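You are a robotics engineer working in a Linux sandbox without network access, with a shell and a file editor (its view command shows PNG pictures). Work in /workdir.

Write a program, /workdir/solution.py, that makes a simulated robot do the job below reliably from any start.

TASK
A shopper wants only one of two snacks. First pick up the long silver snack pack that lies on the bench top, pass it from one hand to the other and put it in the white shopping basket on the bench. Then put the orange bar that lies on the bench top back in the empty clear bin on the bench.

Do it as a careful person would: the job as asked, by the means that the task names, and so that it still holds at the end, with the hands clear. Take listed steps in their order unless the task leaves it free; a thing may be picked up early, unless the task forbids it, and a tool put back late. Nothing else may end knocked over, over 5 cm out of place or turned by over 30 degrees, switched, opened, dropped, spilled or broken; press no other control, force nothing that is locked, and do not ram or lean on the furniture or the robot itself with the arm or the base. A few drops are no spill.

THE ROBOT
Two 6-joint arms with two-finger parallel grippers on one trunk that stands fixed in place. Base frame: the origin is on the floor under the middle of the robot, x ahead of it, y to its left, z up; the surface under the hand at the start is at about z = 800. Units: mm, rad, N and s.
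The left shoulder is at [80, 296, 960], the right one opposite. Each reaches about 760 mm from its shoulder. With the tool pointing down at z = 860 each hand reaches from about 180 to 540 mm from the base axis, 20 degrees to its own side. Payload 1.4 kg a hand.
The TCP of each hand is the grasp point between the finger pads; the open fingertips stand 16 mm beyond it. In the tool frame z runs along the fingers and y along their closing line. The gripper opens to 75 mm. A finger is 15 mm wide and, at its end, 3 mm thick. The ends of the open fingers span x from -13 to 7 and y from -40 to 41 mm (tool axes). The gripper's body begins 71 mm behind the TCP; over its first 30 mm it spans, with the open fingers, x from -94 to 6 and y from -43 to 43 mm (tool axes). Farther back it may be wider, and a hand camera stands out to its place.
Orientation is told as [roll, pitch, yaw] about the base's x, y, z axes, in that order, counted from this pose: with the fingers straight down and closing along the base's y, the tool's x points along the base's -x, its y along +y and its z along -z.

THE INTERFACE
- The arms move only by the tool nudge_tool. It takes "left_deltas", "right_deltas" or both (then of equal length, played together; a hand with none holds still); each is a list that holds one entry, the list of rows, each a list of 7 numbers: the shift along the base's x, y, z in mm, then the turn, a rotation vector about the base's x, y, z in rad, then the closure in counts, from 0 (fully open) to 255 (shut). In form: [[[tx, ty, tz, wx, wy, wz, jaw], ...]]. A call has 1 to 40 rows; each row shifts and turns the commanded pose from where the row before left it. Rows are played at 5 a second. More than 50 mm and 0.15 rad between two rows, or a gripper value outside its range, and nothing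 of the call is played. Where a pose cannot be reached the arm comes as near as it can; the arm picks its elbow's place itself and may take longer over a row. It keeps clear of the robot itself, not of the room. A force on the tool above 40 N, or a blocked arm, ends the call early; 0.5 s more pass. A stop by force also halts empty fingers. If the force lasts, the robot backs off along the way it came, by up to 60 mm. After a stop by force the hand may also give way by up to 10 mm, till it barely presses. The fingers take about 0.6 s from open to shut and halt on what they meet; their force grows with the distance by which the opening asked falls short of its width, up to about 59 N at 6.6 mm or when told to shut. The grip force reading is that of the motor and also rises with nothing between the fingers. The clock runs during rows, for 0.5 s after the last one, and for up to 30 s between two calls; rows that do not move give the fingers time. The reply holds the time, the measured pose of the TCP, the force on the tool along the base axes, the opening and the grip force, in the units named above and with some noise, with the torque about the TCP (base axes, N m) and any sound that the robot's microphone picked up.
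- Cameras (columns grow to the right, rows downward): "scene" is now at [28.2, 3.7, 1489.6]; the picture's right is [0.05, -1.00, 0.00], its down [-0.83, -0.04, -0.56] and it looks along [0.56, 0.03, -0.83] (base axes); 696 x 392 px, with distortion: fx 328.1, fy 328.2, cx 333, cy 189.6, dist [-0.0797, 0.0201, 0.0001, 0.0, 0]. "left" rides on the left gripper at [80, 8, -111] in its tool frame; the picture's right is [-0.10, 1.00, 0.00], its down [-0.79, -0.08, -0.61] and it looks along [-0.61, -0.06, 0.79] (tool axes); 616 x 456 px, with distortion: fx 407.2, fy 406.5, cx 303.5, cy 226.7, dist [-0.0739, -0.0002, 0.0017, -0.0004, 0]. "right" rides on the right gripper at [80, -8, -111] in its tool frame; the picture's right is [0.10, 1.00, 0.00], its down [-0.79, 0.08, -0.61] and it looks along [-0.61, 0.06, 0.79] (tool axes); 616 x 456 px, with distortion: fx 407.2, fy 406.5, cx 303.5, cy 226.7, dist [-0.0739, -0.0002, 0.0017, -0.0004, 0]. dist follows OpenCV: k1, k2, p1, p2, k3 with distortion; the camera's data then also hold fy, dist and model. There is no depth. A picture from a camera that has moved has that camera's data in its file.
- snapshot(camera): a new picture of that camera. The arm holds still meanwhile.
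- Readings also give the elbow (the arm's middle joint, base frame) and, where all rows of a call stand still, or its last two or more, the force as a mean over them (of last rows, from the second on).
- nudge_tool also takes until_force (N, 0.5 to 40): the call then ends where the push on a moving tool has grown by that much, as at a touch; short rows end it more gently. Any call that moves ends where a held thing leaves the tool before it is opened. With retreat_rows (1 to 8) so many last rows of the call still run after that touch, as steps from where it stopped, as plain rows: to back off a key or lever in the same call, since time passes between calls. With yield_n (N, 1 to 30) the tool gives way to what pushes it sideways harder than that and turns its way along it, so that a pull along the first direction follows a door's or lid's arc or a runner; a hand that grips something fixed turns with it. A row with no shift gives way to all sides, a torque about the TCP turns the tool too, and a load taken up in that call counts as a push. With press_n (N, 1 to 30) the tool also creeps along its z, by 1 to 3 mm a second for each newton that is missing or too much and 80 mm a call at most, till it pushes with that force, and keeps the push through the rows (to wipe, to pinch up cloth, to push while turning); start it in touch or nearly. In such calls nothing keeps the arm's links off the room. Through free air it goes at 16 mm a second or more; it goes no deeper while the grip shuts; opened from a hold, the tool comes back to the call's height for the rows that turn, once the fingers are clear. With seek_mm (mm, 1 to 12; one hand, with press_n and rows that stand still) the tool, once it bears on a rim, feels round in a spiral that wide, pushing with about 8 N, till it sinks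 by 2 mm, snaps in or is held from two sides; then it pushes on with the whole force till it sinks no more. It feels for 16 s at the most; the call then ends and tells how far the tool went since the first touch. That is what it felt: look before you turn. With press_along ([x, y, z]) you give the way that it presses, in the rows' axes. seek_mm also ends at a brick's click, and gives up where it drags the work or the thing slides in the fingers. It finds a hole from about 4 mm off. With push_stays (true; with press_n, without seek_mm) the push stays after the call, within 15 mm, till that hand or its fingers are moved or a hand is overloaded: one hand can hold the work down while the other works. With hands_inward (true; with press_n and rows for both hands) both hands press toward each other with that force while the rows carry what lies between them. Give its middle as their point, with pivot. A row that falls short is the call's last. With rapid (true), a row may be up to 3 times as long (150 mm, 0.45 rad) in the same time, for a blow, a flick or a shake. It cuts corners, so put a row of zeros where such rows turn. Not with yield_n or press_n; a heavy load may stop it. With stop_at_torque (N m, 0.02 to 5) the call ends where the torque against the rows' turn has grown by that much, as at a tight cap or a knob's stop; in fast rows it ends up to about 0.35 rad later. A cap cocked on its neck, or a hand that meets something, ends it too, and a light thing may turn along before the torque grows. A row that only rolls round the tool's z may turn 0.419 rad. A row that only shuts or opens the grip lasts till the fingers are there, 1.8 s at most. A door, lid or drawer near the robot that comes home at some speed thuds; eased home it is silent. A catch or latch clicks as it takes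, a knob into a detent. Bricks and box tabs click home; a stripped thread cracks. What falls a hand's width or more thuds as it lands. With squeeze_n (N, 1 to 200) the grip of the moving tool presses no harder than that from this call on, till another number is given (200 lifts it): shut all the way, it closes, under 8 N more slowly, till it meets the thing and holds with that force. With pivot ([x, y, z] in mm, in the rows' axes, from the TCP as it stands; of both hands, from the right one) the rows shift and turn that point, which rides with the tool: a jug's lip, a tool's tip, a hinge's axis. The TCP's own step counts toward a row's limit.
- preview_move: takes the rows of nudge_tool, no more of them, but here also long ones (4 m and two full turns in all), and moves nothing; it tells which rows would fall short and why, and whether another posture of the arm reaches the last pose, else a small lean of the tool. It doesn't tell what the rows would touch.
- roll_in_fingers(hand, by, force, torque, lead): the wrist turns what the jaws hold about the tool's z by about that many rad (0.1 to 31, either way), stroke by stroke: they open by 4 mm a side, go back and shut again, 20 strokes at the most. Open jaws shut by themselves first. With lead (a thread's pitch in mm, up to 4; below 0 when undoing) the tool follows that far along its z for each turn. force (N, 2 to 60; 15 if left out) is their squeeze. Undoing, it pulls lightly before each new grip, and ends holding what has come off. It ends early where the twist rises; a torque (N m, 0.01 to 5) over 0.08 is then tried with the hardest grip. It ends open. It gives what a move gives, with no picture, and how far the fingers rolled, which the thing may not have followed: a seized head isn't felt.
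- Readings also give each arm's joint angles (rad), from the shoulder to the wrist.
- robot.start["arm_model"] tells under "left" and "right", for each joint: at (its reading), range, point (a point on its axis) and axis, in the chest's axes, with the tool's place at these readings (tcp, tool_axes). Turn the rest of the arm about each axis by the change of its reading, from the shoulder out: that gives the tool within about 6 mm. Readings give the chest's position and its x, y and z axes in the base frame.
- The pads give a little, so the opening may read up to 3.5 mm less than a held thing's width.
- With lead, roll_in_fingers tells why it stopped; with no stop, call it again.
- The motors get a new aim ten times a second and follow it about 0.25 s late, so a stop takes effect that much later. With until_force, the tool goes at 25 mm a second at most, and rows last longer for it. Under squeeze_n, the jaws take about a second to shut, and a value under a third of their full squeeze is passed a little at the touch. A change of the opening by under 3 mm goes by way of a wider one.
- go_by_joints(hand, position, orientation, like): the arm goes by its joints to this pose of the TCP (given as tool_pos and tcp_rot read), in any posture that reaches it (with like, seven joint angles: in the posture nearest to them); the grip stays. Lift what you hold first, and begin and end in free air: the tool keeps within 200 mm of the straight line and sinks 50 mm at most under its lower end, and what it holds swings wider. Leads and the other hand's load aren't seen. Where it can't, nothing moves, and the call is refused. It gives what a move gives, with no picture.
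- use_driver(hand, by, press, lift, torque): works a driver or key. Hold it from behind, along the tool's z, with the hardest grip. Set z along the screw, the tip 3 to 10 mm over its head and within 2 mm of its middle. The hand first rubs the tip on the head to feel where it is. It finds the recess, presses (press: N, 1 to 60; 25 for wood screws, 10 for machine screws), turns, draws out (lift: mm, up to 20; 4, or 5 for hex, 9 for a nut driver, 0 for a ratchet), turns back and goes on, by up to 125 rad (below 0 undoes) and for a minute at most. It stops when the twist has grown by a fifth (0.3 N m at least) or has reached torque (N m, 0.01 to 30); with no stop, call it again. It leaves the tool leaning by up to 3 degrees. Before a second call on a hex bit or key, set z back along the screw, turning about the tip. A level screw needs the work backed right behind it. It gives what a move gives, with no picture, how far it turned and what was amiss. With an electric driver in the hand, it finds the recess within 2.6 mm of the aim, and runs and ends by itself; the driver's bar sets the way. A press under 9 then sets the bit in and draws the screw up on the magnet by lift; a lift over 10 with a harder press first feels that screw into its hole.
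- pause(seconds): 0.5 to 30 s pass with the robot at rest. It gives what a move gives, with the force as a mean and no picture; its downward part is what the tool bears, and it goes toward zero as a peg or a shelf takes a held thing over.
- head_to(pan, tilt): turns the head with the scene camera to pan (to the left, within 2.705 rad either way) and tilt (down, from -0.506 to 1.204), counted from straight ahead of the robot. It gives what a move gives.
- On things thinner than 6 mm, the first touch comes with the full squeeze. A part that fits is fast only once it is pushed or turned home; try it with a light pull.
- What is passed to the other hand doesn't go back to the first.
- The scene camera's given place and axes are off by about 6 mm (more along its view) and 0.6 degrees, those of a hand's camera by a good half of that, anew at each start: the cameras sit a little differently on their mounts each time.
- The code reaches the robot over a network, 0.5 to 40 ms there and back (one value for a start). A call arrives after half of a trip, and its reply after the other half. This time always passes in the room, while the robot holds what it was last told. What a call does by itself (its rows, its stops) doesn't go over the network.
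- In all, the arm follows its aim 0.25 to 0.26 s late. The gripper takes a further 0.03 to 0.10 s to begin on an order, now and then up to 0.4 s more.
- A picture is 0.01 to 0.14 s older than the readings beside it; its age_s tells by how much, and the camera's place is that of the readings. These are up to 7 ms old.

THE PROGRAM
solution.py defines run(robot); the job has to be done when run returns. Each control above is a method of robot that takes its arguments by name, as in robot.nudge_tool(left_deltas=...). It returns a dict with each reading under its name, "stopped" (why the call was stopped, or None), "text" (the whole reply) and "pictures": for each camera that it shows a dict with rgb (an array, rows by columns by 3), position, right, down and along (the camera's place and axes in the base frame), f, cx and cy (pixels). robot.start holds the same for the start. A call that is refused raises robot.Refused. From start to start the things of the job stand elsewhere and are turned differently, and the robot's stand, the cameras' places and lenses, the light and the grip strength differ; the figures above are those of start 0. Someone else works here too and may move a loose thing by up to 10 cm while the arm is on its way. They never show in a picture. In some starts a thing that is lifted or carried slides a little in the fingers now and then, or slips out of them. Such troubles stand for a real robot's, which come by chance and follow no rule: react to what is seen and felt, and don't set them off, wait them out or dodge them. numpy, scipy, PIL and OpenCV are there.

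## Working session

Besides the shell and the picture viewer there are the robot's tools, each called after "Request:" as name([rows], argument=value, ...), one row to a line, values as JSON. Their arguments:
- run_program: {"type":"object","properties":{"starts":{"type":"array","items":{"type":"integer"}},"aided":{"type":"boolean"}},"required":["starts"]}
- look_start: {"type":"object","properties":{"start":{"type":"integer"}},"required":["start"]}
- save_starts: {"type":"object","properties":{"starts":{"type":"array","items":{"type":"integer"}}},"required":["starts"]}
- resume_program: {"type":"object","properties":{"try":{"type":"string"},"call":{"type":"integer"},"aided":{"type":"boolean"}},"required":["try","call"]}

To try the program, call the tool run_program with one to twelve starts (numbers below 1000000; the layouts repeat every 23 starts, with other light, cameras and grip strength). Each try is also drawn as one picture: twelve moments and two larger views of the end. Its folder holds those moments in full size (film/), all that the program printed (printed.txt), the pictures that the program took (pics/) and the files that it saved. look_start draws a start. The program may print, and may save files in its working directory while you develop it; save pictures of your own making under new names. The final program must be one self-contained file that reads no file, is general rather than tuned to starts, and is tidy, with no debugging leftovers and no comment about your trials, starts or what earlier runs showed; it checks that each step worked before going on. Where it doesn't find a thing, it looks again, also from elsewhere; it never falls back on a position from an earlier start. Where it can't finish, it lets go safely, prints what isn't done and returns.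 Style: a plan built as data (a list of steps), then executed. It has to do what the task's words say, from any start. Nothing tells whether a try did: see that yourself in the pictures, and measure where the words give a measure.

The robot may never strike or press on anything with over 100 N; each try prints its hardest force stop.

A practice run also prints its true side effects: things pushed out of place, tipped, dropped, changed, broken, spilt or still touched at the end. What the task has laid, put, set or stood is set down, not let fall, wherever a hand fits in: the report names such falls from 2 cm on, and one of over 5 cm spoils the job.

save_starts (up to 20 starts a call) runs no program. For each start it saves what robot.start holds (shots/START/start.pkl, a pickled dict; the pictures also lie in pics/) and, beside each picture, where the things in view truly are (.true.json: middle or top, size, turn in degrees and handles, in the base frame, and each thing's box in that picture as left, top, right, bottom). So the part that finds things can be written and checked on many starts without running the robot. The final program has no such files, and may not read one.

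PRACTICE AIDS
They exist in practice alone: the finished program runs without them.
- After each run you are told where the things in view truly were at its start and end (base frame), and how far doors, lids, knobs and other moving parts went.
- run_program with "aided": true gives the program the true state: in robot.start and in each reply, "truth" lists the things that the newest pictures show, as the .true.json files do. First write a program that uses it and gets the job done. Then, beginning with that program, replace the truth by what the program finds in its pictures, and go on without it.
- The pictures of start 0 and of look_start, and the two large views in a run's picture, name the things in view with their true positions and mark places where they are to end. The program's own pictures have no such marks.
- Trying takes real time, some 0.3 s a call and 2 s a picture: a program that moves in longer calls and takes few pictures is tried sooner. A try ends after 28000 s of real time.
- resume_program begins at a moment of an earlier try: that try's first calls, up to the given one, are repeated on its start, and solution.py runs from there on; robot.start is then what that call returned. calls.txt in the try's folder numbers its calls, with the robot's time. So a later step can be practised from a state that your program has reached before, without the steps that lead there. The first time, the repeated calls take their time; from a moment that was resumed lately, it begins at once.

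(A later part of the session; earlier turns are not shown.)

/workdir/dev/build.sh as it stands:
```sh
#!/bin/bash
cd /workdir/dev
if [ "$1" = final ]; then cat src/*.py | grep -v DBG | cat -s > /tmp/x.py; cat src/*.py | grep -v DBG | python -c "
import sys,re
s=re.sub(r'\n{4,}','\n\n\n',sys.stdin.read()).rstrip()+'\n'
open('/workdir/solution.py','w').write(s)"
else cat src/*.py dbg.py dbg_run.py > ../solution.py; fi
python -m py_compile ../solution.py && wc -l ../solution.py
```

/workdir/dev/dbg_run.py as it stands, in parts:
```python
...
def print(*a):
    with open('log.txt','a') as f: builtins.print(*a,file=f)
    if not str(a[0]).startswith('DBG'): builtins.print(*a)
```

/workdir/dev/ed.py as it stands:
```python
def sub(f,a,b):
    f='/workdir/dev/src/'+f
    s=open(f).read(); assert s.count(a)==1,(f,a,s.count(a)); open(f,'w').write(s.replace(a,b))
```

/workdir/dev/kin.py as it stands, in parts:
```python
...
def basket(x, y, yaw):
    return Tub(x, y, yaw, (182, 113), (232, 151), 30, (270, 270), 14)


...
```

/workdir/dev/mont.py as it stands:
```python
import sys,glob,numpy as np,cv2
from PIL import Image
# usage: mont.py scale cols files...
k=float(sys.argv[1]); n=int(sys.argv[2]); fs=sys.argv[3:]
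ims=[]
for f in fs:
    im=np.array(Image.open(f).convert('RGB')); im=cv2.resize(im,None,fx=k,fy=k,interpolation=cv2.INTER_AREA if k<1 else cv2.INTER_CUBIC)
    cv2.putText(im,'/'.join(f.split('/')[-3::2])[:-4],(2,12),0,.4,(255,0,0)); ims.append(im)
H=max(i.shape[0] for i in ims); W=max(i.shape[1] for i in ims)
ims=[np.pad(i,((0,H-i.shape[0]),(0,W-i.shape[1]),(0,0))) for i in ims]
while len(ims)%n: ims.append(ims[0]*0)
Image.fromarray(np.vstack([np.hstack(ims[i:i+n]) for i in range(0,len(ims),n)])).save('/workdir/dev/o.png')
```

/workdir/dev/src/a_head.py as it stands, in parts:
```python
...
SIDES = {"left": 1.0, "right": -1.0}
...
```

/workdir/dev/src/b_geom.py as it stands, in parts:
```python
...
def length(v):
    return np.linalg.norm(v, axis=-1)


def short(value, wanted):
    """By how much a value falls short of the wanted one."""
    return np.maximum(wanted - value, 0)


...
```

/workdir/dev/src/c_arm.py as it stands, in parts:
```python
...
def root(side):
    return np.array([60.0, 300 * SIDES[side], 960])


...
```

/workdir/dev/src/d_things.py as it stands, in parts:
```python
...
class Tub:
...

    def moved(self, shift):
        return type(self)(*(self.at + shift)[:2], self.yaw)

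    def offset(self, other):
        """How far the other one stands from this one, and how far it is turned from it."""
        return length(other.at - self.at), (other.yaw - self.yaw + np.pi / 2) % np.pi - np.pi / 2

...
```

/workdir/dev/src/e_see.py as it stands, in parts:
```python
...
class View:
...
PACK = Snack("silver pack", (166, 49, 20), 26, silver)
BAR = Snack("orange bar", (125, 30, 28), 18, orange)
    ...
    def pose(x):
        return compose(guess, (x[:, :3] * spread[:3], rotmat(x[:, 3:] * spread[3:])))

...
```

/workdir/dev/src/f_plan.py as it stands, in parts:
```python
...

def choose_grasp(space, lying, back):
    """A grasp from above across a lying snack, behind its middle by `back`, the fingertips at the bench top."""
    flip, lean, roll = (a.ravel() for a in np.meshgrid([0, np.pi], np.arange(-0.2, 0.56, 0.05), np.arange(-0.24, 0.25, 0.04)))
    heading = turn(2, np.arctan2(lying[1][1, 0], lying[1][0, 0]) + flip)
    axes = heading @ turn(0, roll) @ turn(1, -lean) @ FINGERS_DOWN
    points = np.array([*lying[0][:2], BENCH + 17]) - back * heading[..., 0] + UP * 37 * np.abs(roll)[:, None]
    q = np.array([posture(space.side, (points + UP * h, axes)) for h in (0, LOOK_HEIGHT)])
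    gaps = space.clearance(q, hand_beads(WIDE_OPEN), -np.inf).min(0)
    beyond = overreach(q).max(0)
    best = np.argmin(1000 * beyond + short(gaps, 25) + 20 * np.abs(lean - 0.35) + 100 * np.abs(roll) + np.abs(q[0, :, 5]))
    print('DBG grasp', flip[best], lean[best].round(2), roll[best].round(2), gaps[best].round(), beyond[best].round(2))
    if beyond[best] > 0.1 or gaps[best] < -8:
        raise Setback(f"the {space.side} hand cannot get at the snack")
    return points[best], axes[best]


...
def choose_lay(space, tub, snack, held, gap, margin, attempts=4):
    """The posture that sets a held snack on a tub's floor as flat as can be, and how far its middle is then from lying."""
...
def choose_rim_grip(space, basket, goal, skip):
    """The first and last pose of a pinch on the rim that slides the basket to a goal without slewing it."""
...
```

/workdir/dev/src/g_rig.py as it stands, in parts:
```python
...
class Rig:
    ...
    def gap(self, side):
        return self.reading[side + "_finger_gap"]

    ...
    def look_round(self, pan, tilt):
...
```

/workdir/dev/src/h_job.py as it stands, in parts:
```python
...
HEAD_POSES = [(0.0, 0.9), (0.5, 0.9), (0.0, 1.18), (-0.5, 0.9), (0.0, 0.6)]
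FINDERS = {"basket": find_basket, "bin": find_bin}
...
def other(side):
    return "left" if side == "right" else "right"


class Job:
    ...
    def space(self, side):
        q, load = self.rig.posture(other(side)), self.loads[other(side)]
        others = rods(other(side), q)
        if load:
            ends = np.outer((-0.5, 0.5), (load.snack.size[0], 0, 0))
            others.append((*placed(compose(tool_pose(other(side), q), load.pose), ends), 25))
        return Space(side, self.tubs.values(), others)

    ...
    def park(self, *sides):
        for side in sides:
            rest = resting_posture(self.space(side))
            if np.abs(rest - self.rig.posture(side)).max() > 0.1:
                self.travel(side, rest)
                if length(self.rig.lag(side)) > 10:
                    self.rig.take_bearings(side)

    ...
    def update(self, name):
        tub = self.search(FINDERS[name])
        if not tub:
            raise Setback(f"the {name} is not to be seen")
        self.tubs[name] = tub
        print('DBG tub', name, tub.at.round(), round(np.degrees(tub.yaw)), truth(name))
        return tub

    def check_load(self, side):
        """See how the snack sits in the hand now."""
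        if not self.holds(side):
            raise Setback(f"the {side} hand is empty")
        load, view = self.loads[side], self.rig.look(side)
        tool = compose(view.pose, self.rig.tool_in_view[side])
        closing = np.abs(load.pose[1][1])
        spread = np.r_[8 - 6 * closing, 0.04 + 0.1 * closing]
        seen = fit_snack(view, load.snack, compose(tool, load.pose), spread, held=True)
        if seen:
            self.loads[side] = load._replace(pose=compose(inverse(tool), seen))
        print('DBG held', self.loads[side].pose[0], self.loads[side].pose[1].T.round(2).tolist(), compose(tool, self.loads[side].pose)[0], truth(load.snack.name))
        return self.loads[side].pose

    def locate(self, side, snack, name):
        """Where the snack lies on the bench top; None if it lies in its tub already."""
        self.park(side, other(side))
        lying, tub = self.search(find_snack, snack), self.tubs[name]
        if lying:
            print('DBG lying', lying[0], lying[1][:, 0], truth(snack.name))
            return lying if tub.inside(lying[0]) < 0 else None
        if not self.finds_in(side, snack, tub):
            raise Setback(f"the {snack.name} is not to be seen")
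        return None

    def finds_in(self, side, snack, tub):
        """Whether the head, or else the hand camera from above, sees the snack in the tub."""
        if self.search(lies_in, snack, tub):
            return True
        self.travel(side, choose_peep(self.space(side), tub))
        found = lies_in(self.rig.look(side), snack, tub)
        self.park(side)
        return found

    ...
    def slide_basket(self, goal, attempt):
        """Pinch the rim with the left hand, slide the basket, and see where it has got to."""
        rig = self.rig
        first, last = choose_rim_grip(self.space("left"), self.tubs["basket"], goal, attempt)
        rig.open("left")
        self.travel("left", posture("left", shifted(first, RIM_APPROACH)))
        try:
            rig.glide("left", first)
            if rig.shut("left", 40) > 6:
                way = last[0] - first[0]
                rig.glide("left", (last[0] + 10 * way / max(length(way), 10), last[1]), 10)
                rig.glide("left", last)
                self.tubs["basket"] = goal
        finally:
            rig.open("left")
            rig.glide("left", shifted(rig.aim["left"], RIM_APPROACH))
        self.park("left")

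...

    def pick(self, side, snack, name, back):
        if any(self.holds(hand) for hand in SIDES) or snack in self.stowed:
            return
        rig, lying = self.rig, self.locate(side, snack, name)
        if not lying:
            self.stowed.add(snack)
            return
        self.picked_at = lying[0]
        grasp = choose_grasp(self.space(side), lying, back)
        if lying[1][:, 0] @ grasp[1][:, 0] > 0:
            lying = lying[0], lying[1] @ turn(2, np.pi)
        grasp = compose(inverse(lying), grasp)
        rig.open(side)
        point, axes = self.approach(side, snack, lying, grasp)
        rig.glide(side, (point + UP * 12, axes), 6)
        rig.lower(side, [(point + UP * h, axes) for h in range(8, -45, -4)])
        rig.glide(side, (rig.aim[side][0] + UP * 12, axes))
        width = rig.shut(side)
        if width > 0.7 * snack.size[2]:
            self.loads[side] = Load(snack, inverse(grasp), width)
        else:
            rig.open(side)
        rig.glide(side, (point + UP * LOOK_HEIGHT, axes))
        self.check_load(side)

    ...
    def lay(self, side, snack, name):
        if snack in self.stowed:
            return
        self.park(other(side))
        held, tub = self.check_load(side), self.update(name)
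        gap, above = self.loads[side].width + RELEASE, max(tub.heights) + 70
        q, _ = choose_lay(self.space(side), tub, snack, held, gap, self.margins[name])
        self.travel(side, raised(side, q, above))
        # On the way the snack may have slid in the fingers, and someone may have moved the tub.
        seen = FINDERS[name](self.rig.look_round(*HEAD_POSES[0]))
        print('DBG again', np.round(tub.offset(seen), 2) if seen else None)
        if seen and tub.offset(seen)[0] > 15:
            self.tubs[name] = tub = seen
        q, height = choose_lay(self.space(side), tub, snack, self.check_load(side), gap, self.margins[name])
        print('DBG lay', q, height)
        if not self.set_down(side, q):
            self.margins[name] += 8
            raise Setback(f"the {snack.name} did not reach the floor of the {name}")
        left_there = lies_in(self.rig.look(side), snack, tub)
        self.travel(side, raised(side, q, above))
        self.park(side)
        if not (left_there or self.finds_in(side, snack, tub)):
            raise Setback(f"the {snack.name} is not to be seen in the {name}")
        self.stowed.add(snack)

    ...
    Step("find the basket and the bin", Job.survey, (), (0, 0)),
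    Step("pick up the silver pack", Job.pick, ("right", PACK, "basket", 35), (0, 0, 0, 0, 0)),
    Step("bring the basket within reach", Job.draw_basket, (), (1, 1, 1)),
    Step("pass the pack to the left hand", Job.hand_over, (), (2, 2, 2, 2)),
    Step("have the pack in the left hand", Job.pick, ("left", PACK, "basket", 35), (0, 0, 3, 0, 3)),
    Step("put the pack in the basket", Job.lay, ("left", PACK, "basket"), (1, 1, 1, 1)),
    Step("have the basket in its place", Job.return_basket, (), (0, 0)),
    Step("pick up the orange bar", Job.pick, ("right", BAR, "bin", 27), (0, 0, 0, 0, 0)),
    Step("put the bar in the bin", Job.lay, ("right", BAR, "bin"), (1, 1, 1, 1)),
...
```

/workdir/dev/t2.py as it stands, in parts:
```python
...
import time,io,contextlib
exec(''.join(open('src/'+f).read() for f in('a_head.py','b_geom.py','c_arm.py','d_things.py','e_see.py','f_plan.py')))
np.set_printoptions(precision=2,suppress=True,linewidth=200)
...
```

```bash
cd /workdir/dev; grep -h "DBG in" ../runs/023_start51/log.txt | awk '{printf $3" "}'; echo; grep -h "DBG snack" ../runs/023_start51/log.txt | awk '{printf "%.2f ",$3}'; echo; grep -h "DBG grasp\|DBG lying" ../runs/023_start5[03]/log.txt | uniq | cut -c1-150 | awk '!s[$0]++'; python mont.py 0.7 3 $(ls ../runs/023_start51/pics/*left.png | tail -1) $(ls ../runs/023_start51/pics/*right.png | tail -1) $(ls ../runs/023_start50/pics/*scene.png | tail -4 | head -1); python dig.py 023 | grep -o "023_start[0-9]*\|fits.*"
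```

```text
0 0 0 0 0 0 0 0 0 0 0 0 0 0 0 0 0 0 0 0 0 0 0 0 0 0 0 0 0 0 0 0 0 0 0 0 0 0 0 0 0 0 0 0 0 0 0 0 0 0 0 0 0 0 
1.49 0.35 0.47 0.36 0.57 0.33 0.33 0.50 0.33 0.56 0.35 0.33 0.47 0.34 0.60 0.32 0.32 0.47 0.33 0.54 0.34 0.33 0.44 0.33 0.55 0.33 0.34 0.48 0.34 0.57 0.34 0.32 0.46 0.33 0.57 0.33 0.36 0.46 0.33 0.57 0.33 0.33 0.47 0.33 0.57 0.33 
DBG lying [408. -96. 810.] [1. 0. 0.] TRUE [410.0, -100.0, 810.0] -90.0 [49.0, 20.0, 166.0]
DBG grasp 0.0 0.35 0.0 63.0 0.0
DBG lying [ 523.66 -154.11  810.  ] [0.42 0.91 0.  ] TRUE [515.0, -152.0, 825.0] -3.0 [49.0, 20.0, 166.0]
DBG grasp 3.141592653589793 0.55 0.24 -30.0 1.36
DBG grasp 0.0 0.45 0.0 -11.0 0.0
DBG lying [ 456. -100.  810.] [1. 0. 0.] TRUE [460.0, -100.0, 810.0] -90.0 [49.0, 20.0, 166.0]
DBG grasp 0.0 0.35 0.0 96.0 0.0
DBG lying [ 365.59 -274.43  810.  ] [-0.09  1.    0.  ] TRUE [367.0, -277.0, 810.0] -172.0 [49.0, 20.0, 166.0]
DBG grasp 3.141592653589793 0.55 0.24 43.0 0.52
DBG lying [ 365.94 -278.41  810.  ] [-0.09  1.    0.  ] TRUE [367.0, -277.0, 810.0] -172.0 [49.0, 20.0, 166.0]
DBG grasp 3.141592653589793 0.55 0.24 46.0 0.56
DBG grasp 3.141592653589793 0.35 0.0 151.0 0.0
DBG lying [ 460. -320.  814.] [1. 0. 0.] TRUE [465.0, -322.0, 814.0] -88.0 [30.0, 28.0, 125.0]
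DBG grasp 0.0 0.35 0.0 116.0 0.0
DBG lying [ 741.53 -301.19  814.  ] [-0.34  0.94  0.  ] TRUE [738.0, -299.0, 819.0] 153.0 [30.0, 28.0, 125.0]
023_start46
fits .63 .97 .98 .93 .93 .95 .94 .94 .94 .96 .96 .97 .97 .37 .96 .89 .92 .94 .91 routes 29 24 24 23 40 41 23 23 54 xylag (18, '173.0 have the basket')
023_start47
fits .98 .97 .94 .96 .96 .89 .93 .94 .86 .95 .97 .76 .95 .95 .98 .96 .93 .94 .94 routes 22 22 7 37 20 36 44 22 22 21 21 xylag (12, '182.4 have the basket')
023_start48
fits .97 .96 .94 .96 .96 .97 .94 .94 .91 .94 .79 .75 .96 .97 .98 .95 .92 .95 .96 .91 .91 .95 .94 .95 routes 40 53 26 26 28 20 28 45 26 26 33 57 xylag (11, '222.7 have the basket')
023_start49
fits .98 .97 .92 .94 .93 .93 .95 .87 .98 .97 .96 .86 .94 .96 .78 .78 .82 .88 routes 15 44 26 26 20 23 40 29 39 26 26 40 xylag (16, '76.1 bring the basket')
023_start50
fits .96 .93 .92 .95 .92 .94 .89 .92 .93 .93 routes 40 26 26 21 8 44 40 25 25 xylag (15, '69.0 bring the basket')
023_start51
fits .97 .98 .94 .94 .89 .9 .95 .94 .94 .94 routes 25 25 21 40 40 42 42 42 42 42 42 25 25 xylag (10, '64.2 bring the basket')
023_start52
fits .98 .98 .98 .98 .93 .95 .95 .94 .9 .87 .92 .98 .95 .97 .88 .94 .94 .94 routes 55 26 26 19 39 26 45 26 26 xylag (17, '107.8 bring the basket')
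023_start53
fits .97 .97 .88 .91 .78 .78 .94 .9 .88 .93 .97 .99 .91 .87 .81 .94 .95 .95 .95 .97 .93 .91 .94 .94 routes 26 26 12 34 37 40 47 15 37 42 45 26 26 59 xylag (10, '70.6 bring the basket')
```

View /workdir/dev/o.png

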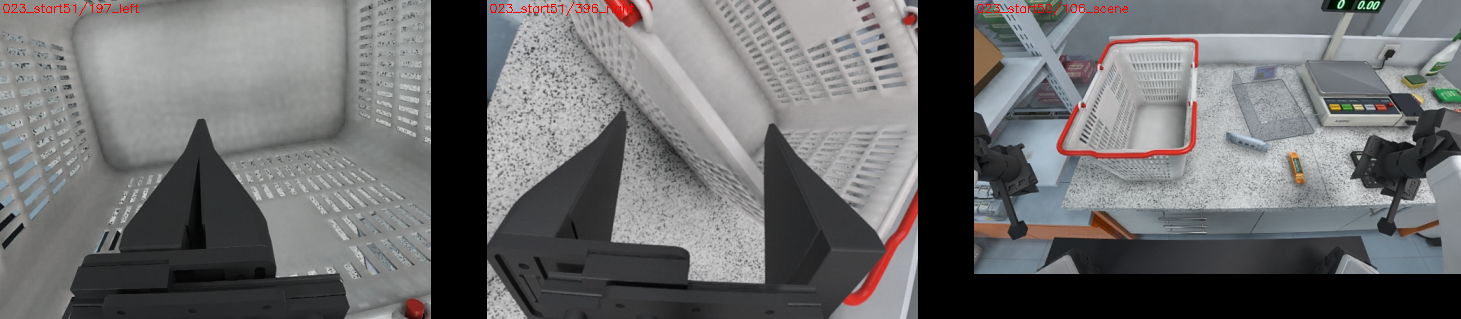

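```bash
cd /workdir/dev; python - <<'EOF'
from ed import sub
sub('f_plan.py','''def choose_grasp(space, lying, back):
    """A grasp from above across a lying snack, behind its middle by `back`, the fingertips at the bench top."""
    flip, lean, roll = (a.ravel() for a in np.meshgrid([0, np.pi], np.arange(-0.2, 0.56, 0.05), np.arange(-0.24, 0.25, 0.04)))
''','''def choose_grasp(space, lying, backs):
    """A grasp from above across a lying snack, the fingertips at the bench top.

    It lies behind the snack's middle by one of `backs`, the first if possible.
    """
    flip, back, lean, roll = (a.ravel() for a in np.meshgrid(
        [0, np.pi], backs, np.arange(-0.4, 0.66, 0.05), np.arange(-0.24, 0.25, 0.04)))
''')
sub('f_plan.py','- back * heading[..., 0]','- back[:, None] * heading[..., 0]')
sub('f_plan.py','''    best = np.argmin(1000 * beyond + short(gaps, 25) + 20 * np.abs(lean - 0.35) + 100 * np.abs(roll) + np.abs(q[0, :, 5]))
''','''    awkward = 20 * np.abs(lean - 0.35) + 100 * np.abs(roll) + 0.3 * np.abs(back - backs[0]) + np.abs(q[0, :, 5])
    best = np.argmin(1000 * beyond + short(gaps, 25) + 4 * short(gaps, 5) + awkward)
''')
sub('f_plan.py','gaps[best].round(), beyond[best].round(2))','gaps[best].round(), beyond[best].round(2), back[best])')
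sub('h_job.py','def pick(self, side, snack, name, back):','def pick(self, side, snack, name, backs):')
sub('h_job.py','lying, back)','lying, backs)')
sub('h_job.py','("right", PACK, "basket", 35)','("right", PACK, "basket", (35, 25, 45))')
sub('h_job.py','("left", PACK, "basket", 35)','("left", PACK, "basket", (0, 25, 50, -25, -50))')
sub('h_job.py','("right", BAR, "bin", 27)','("right", BAR, "bin", (27, 10, -10, -25))')
sub('h_job.py','''        if not self.finds_in(side, snack, tub):''','''        if not self.finds_in(snack, name):''')
sub('h_job.py','''    def finds_in(self, side, snack, tub):
        """Whether the head, or else the hand camera from above, sees the snack in the tub."""
''','''    def finds_in(self, snack, name):
        """Whether the head, or else the nearer hand's camera from above, sees the snack in the tub."""
        tub = self.tubs[name]
        side = min(SIDES, key=lambda hand: length(root(hand) - tub.at))
''')
sub('h_job.py','self.finds_in(side, snack, tub)):','self.finds_in(snack, name)):')
sub('h_job.py','''    def check_load(''','''    def glance(self, *names):
        """Take note if someone has moved these tubs; one that an arm hides is taken to stand where it stood."""
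        view = self.rig.look_round(*HEAD_POSES[0])
        for name in names:
            tub, seen = self.tubs[name], FINDERS[name](view)
            far, angle = tub.offset(seen) if seen else (0, 0)
            print('DBG again', np.round(tub.offset(seen), 2) if seen else None)
            if (far > 10 or abs(angle) > 0.05) and far < 150:
                self.tubs[name] = tub.moved(seen.at - tub.at, angle)

    def check_load(''')
sub('d_things.py','''    def moved(self, shift):
        return type(self)(*(self.at + shift)[:2], self.yaw)''','''    def moved(self, shift, angle=0.0):
        return type(self)(*(self.at + shift)[:2], self.yaw + angle)''')
sub('h_job.py','''        self.park(side, other(side))
''','''        self.park(side, other(side))
        self.glance(*FINDERS)
''')
sub('h_job.py','''        held, tub = self.check_load(side), self.update(name)
''','''        self.glance(name)
        held, tub = self.check_load(side), self.tubs[name]
''')
sub('h_job.py','''        seen = FINDERS[name](self.rig.look_round(*HEAD_POSES[0]))
        print('DBG again', np.round(tub.offset(seen), 2) if seen else None)
        if seen and tub.offset(seen)[0] > 15:
            self.tubs[name] = tub = seen
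        q, height = choose_lay(self.space(side), tub, snack, self.check_load(side), gap, self.margins[name])
        print('DBG lay', q, height)
''','''        self.glance(name)
        held, tub = self.check_load(side), self.tubs[name]
        q, _ = choose_lay(self.space(side), tub, snack, held, gap, self.margins[name])
        print('DBG lay', q, _)
''')
sub('h_job.py','''        rig = self.rig
        first, last = choose_rim_grip(self.space("left"), self.tubs["basket"], goal, attempt)''','''        rig, basket = self.rig, self.tubs["basket"]
        first, last = choose_rim_grip(self.space("left"), basket, goal, attempt)''')
sub('h_job.py','''                self.tubs["basket"] = goal
        finally:
''','''        finally:
            if 6 < rig.gap("left") < 40:
                self.tubs["basket"] = basket.moved(rig.pose("left")[0] - first[0])
''')
EOF
./build.sh; python t12.py 0.72 1.38 2>&1 | tail -3
```

```text
1246 ../solution.py
    raise self._value
TypeError: 'int' object is not subscriptable
```

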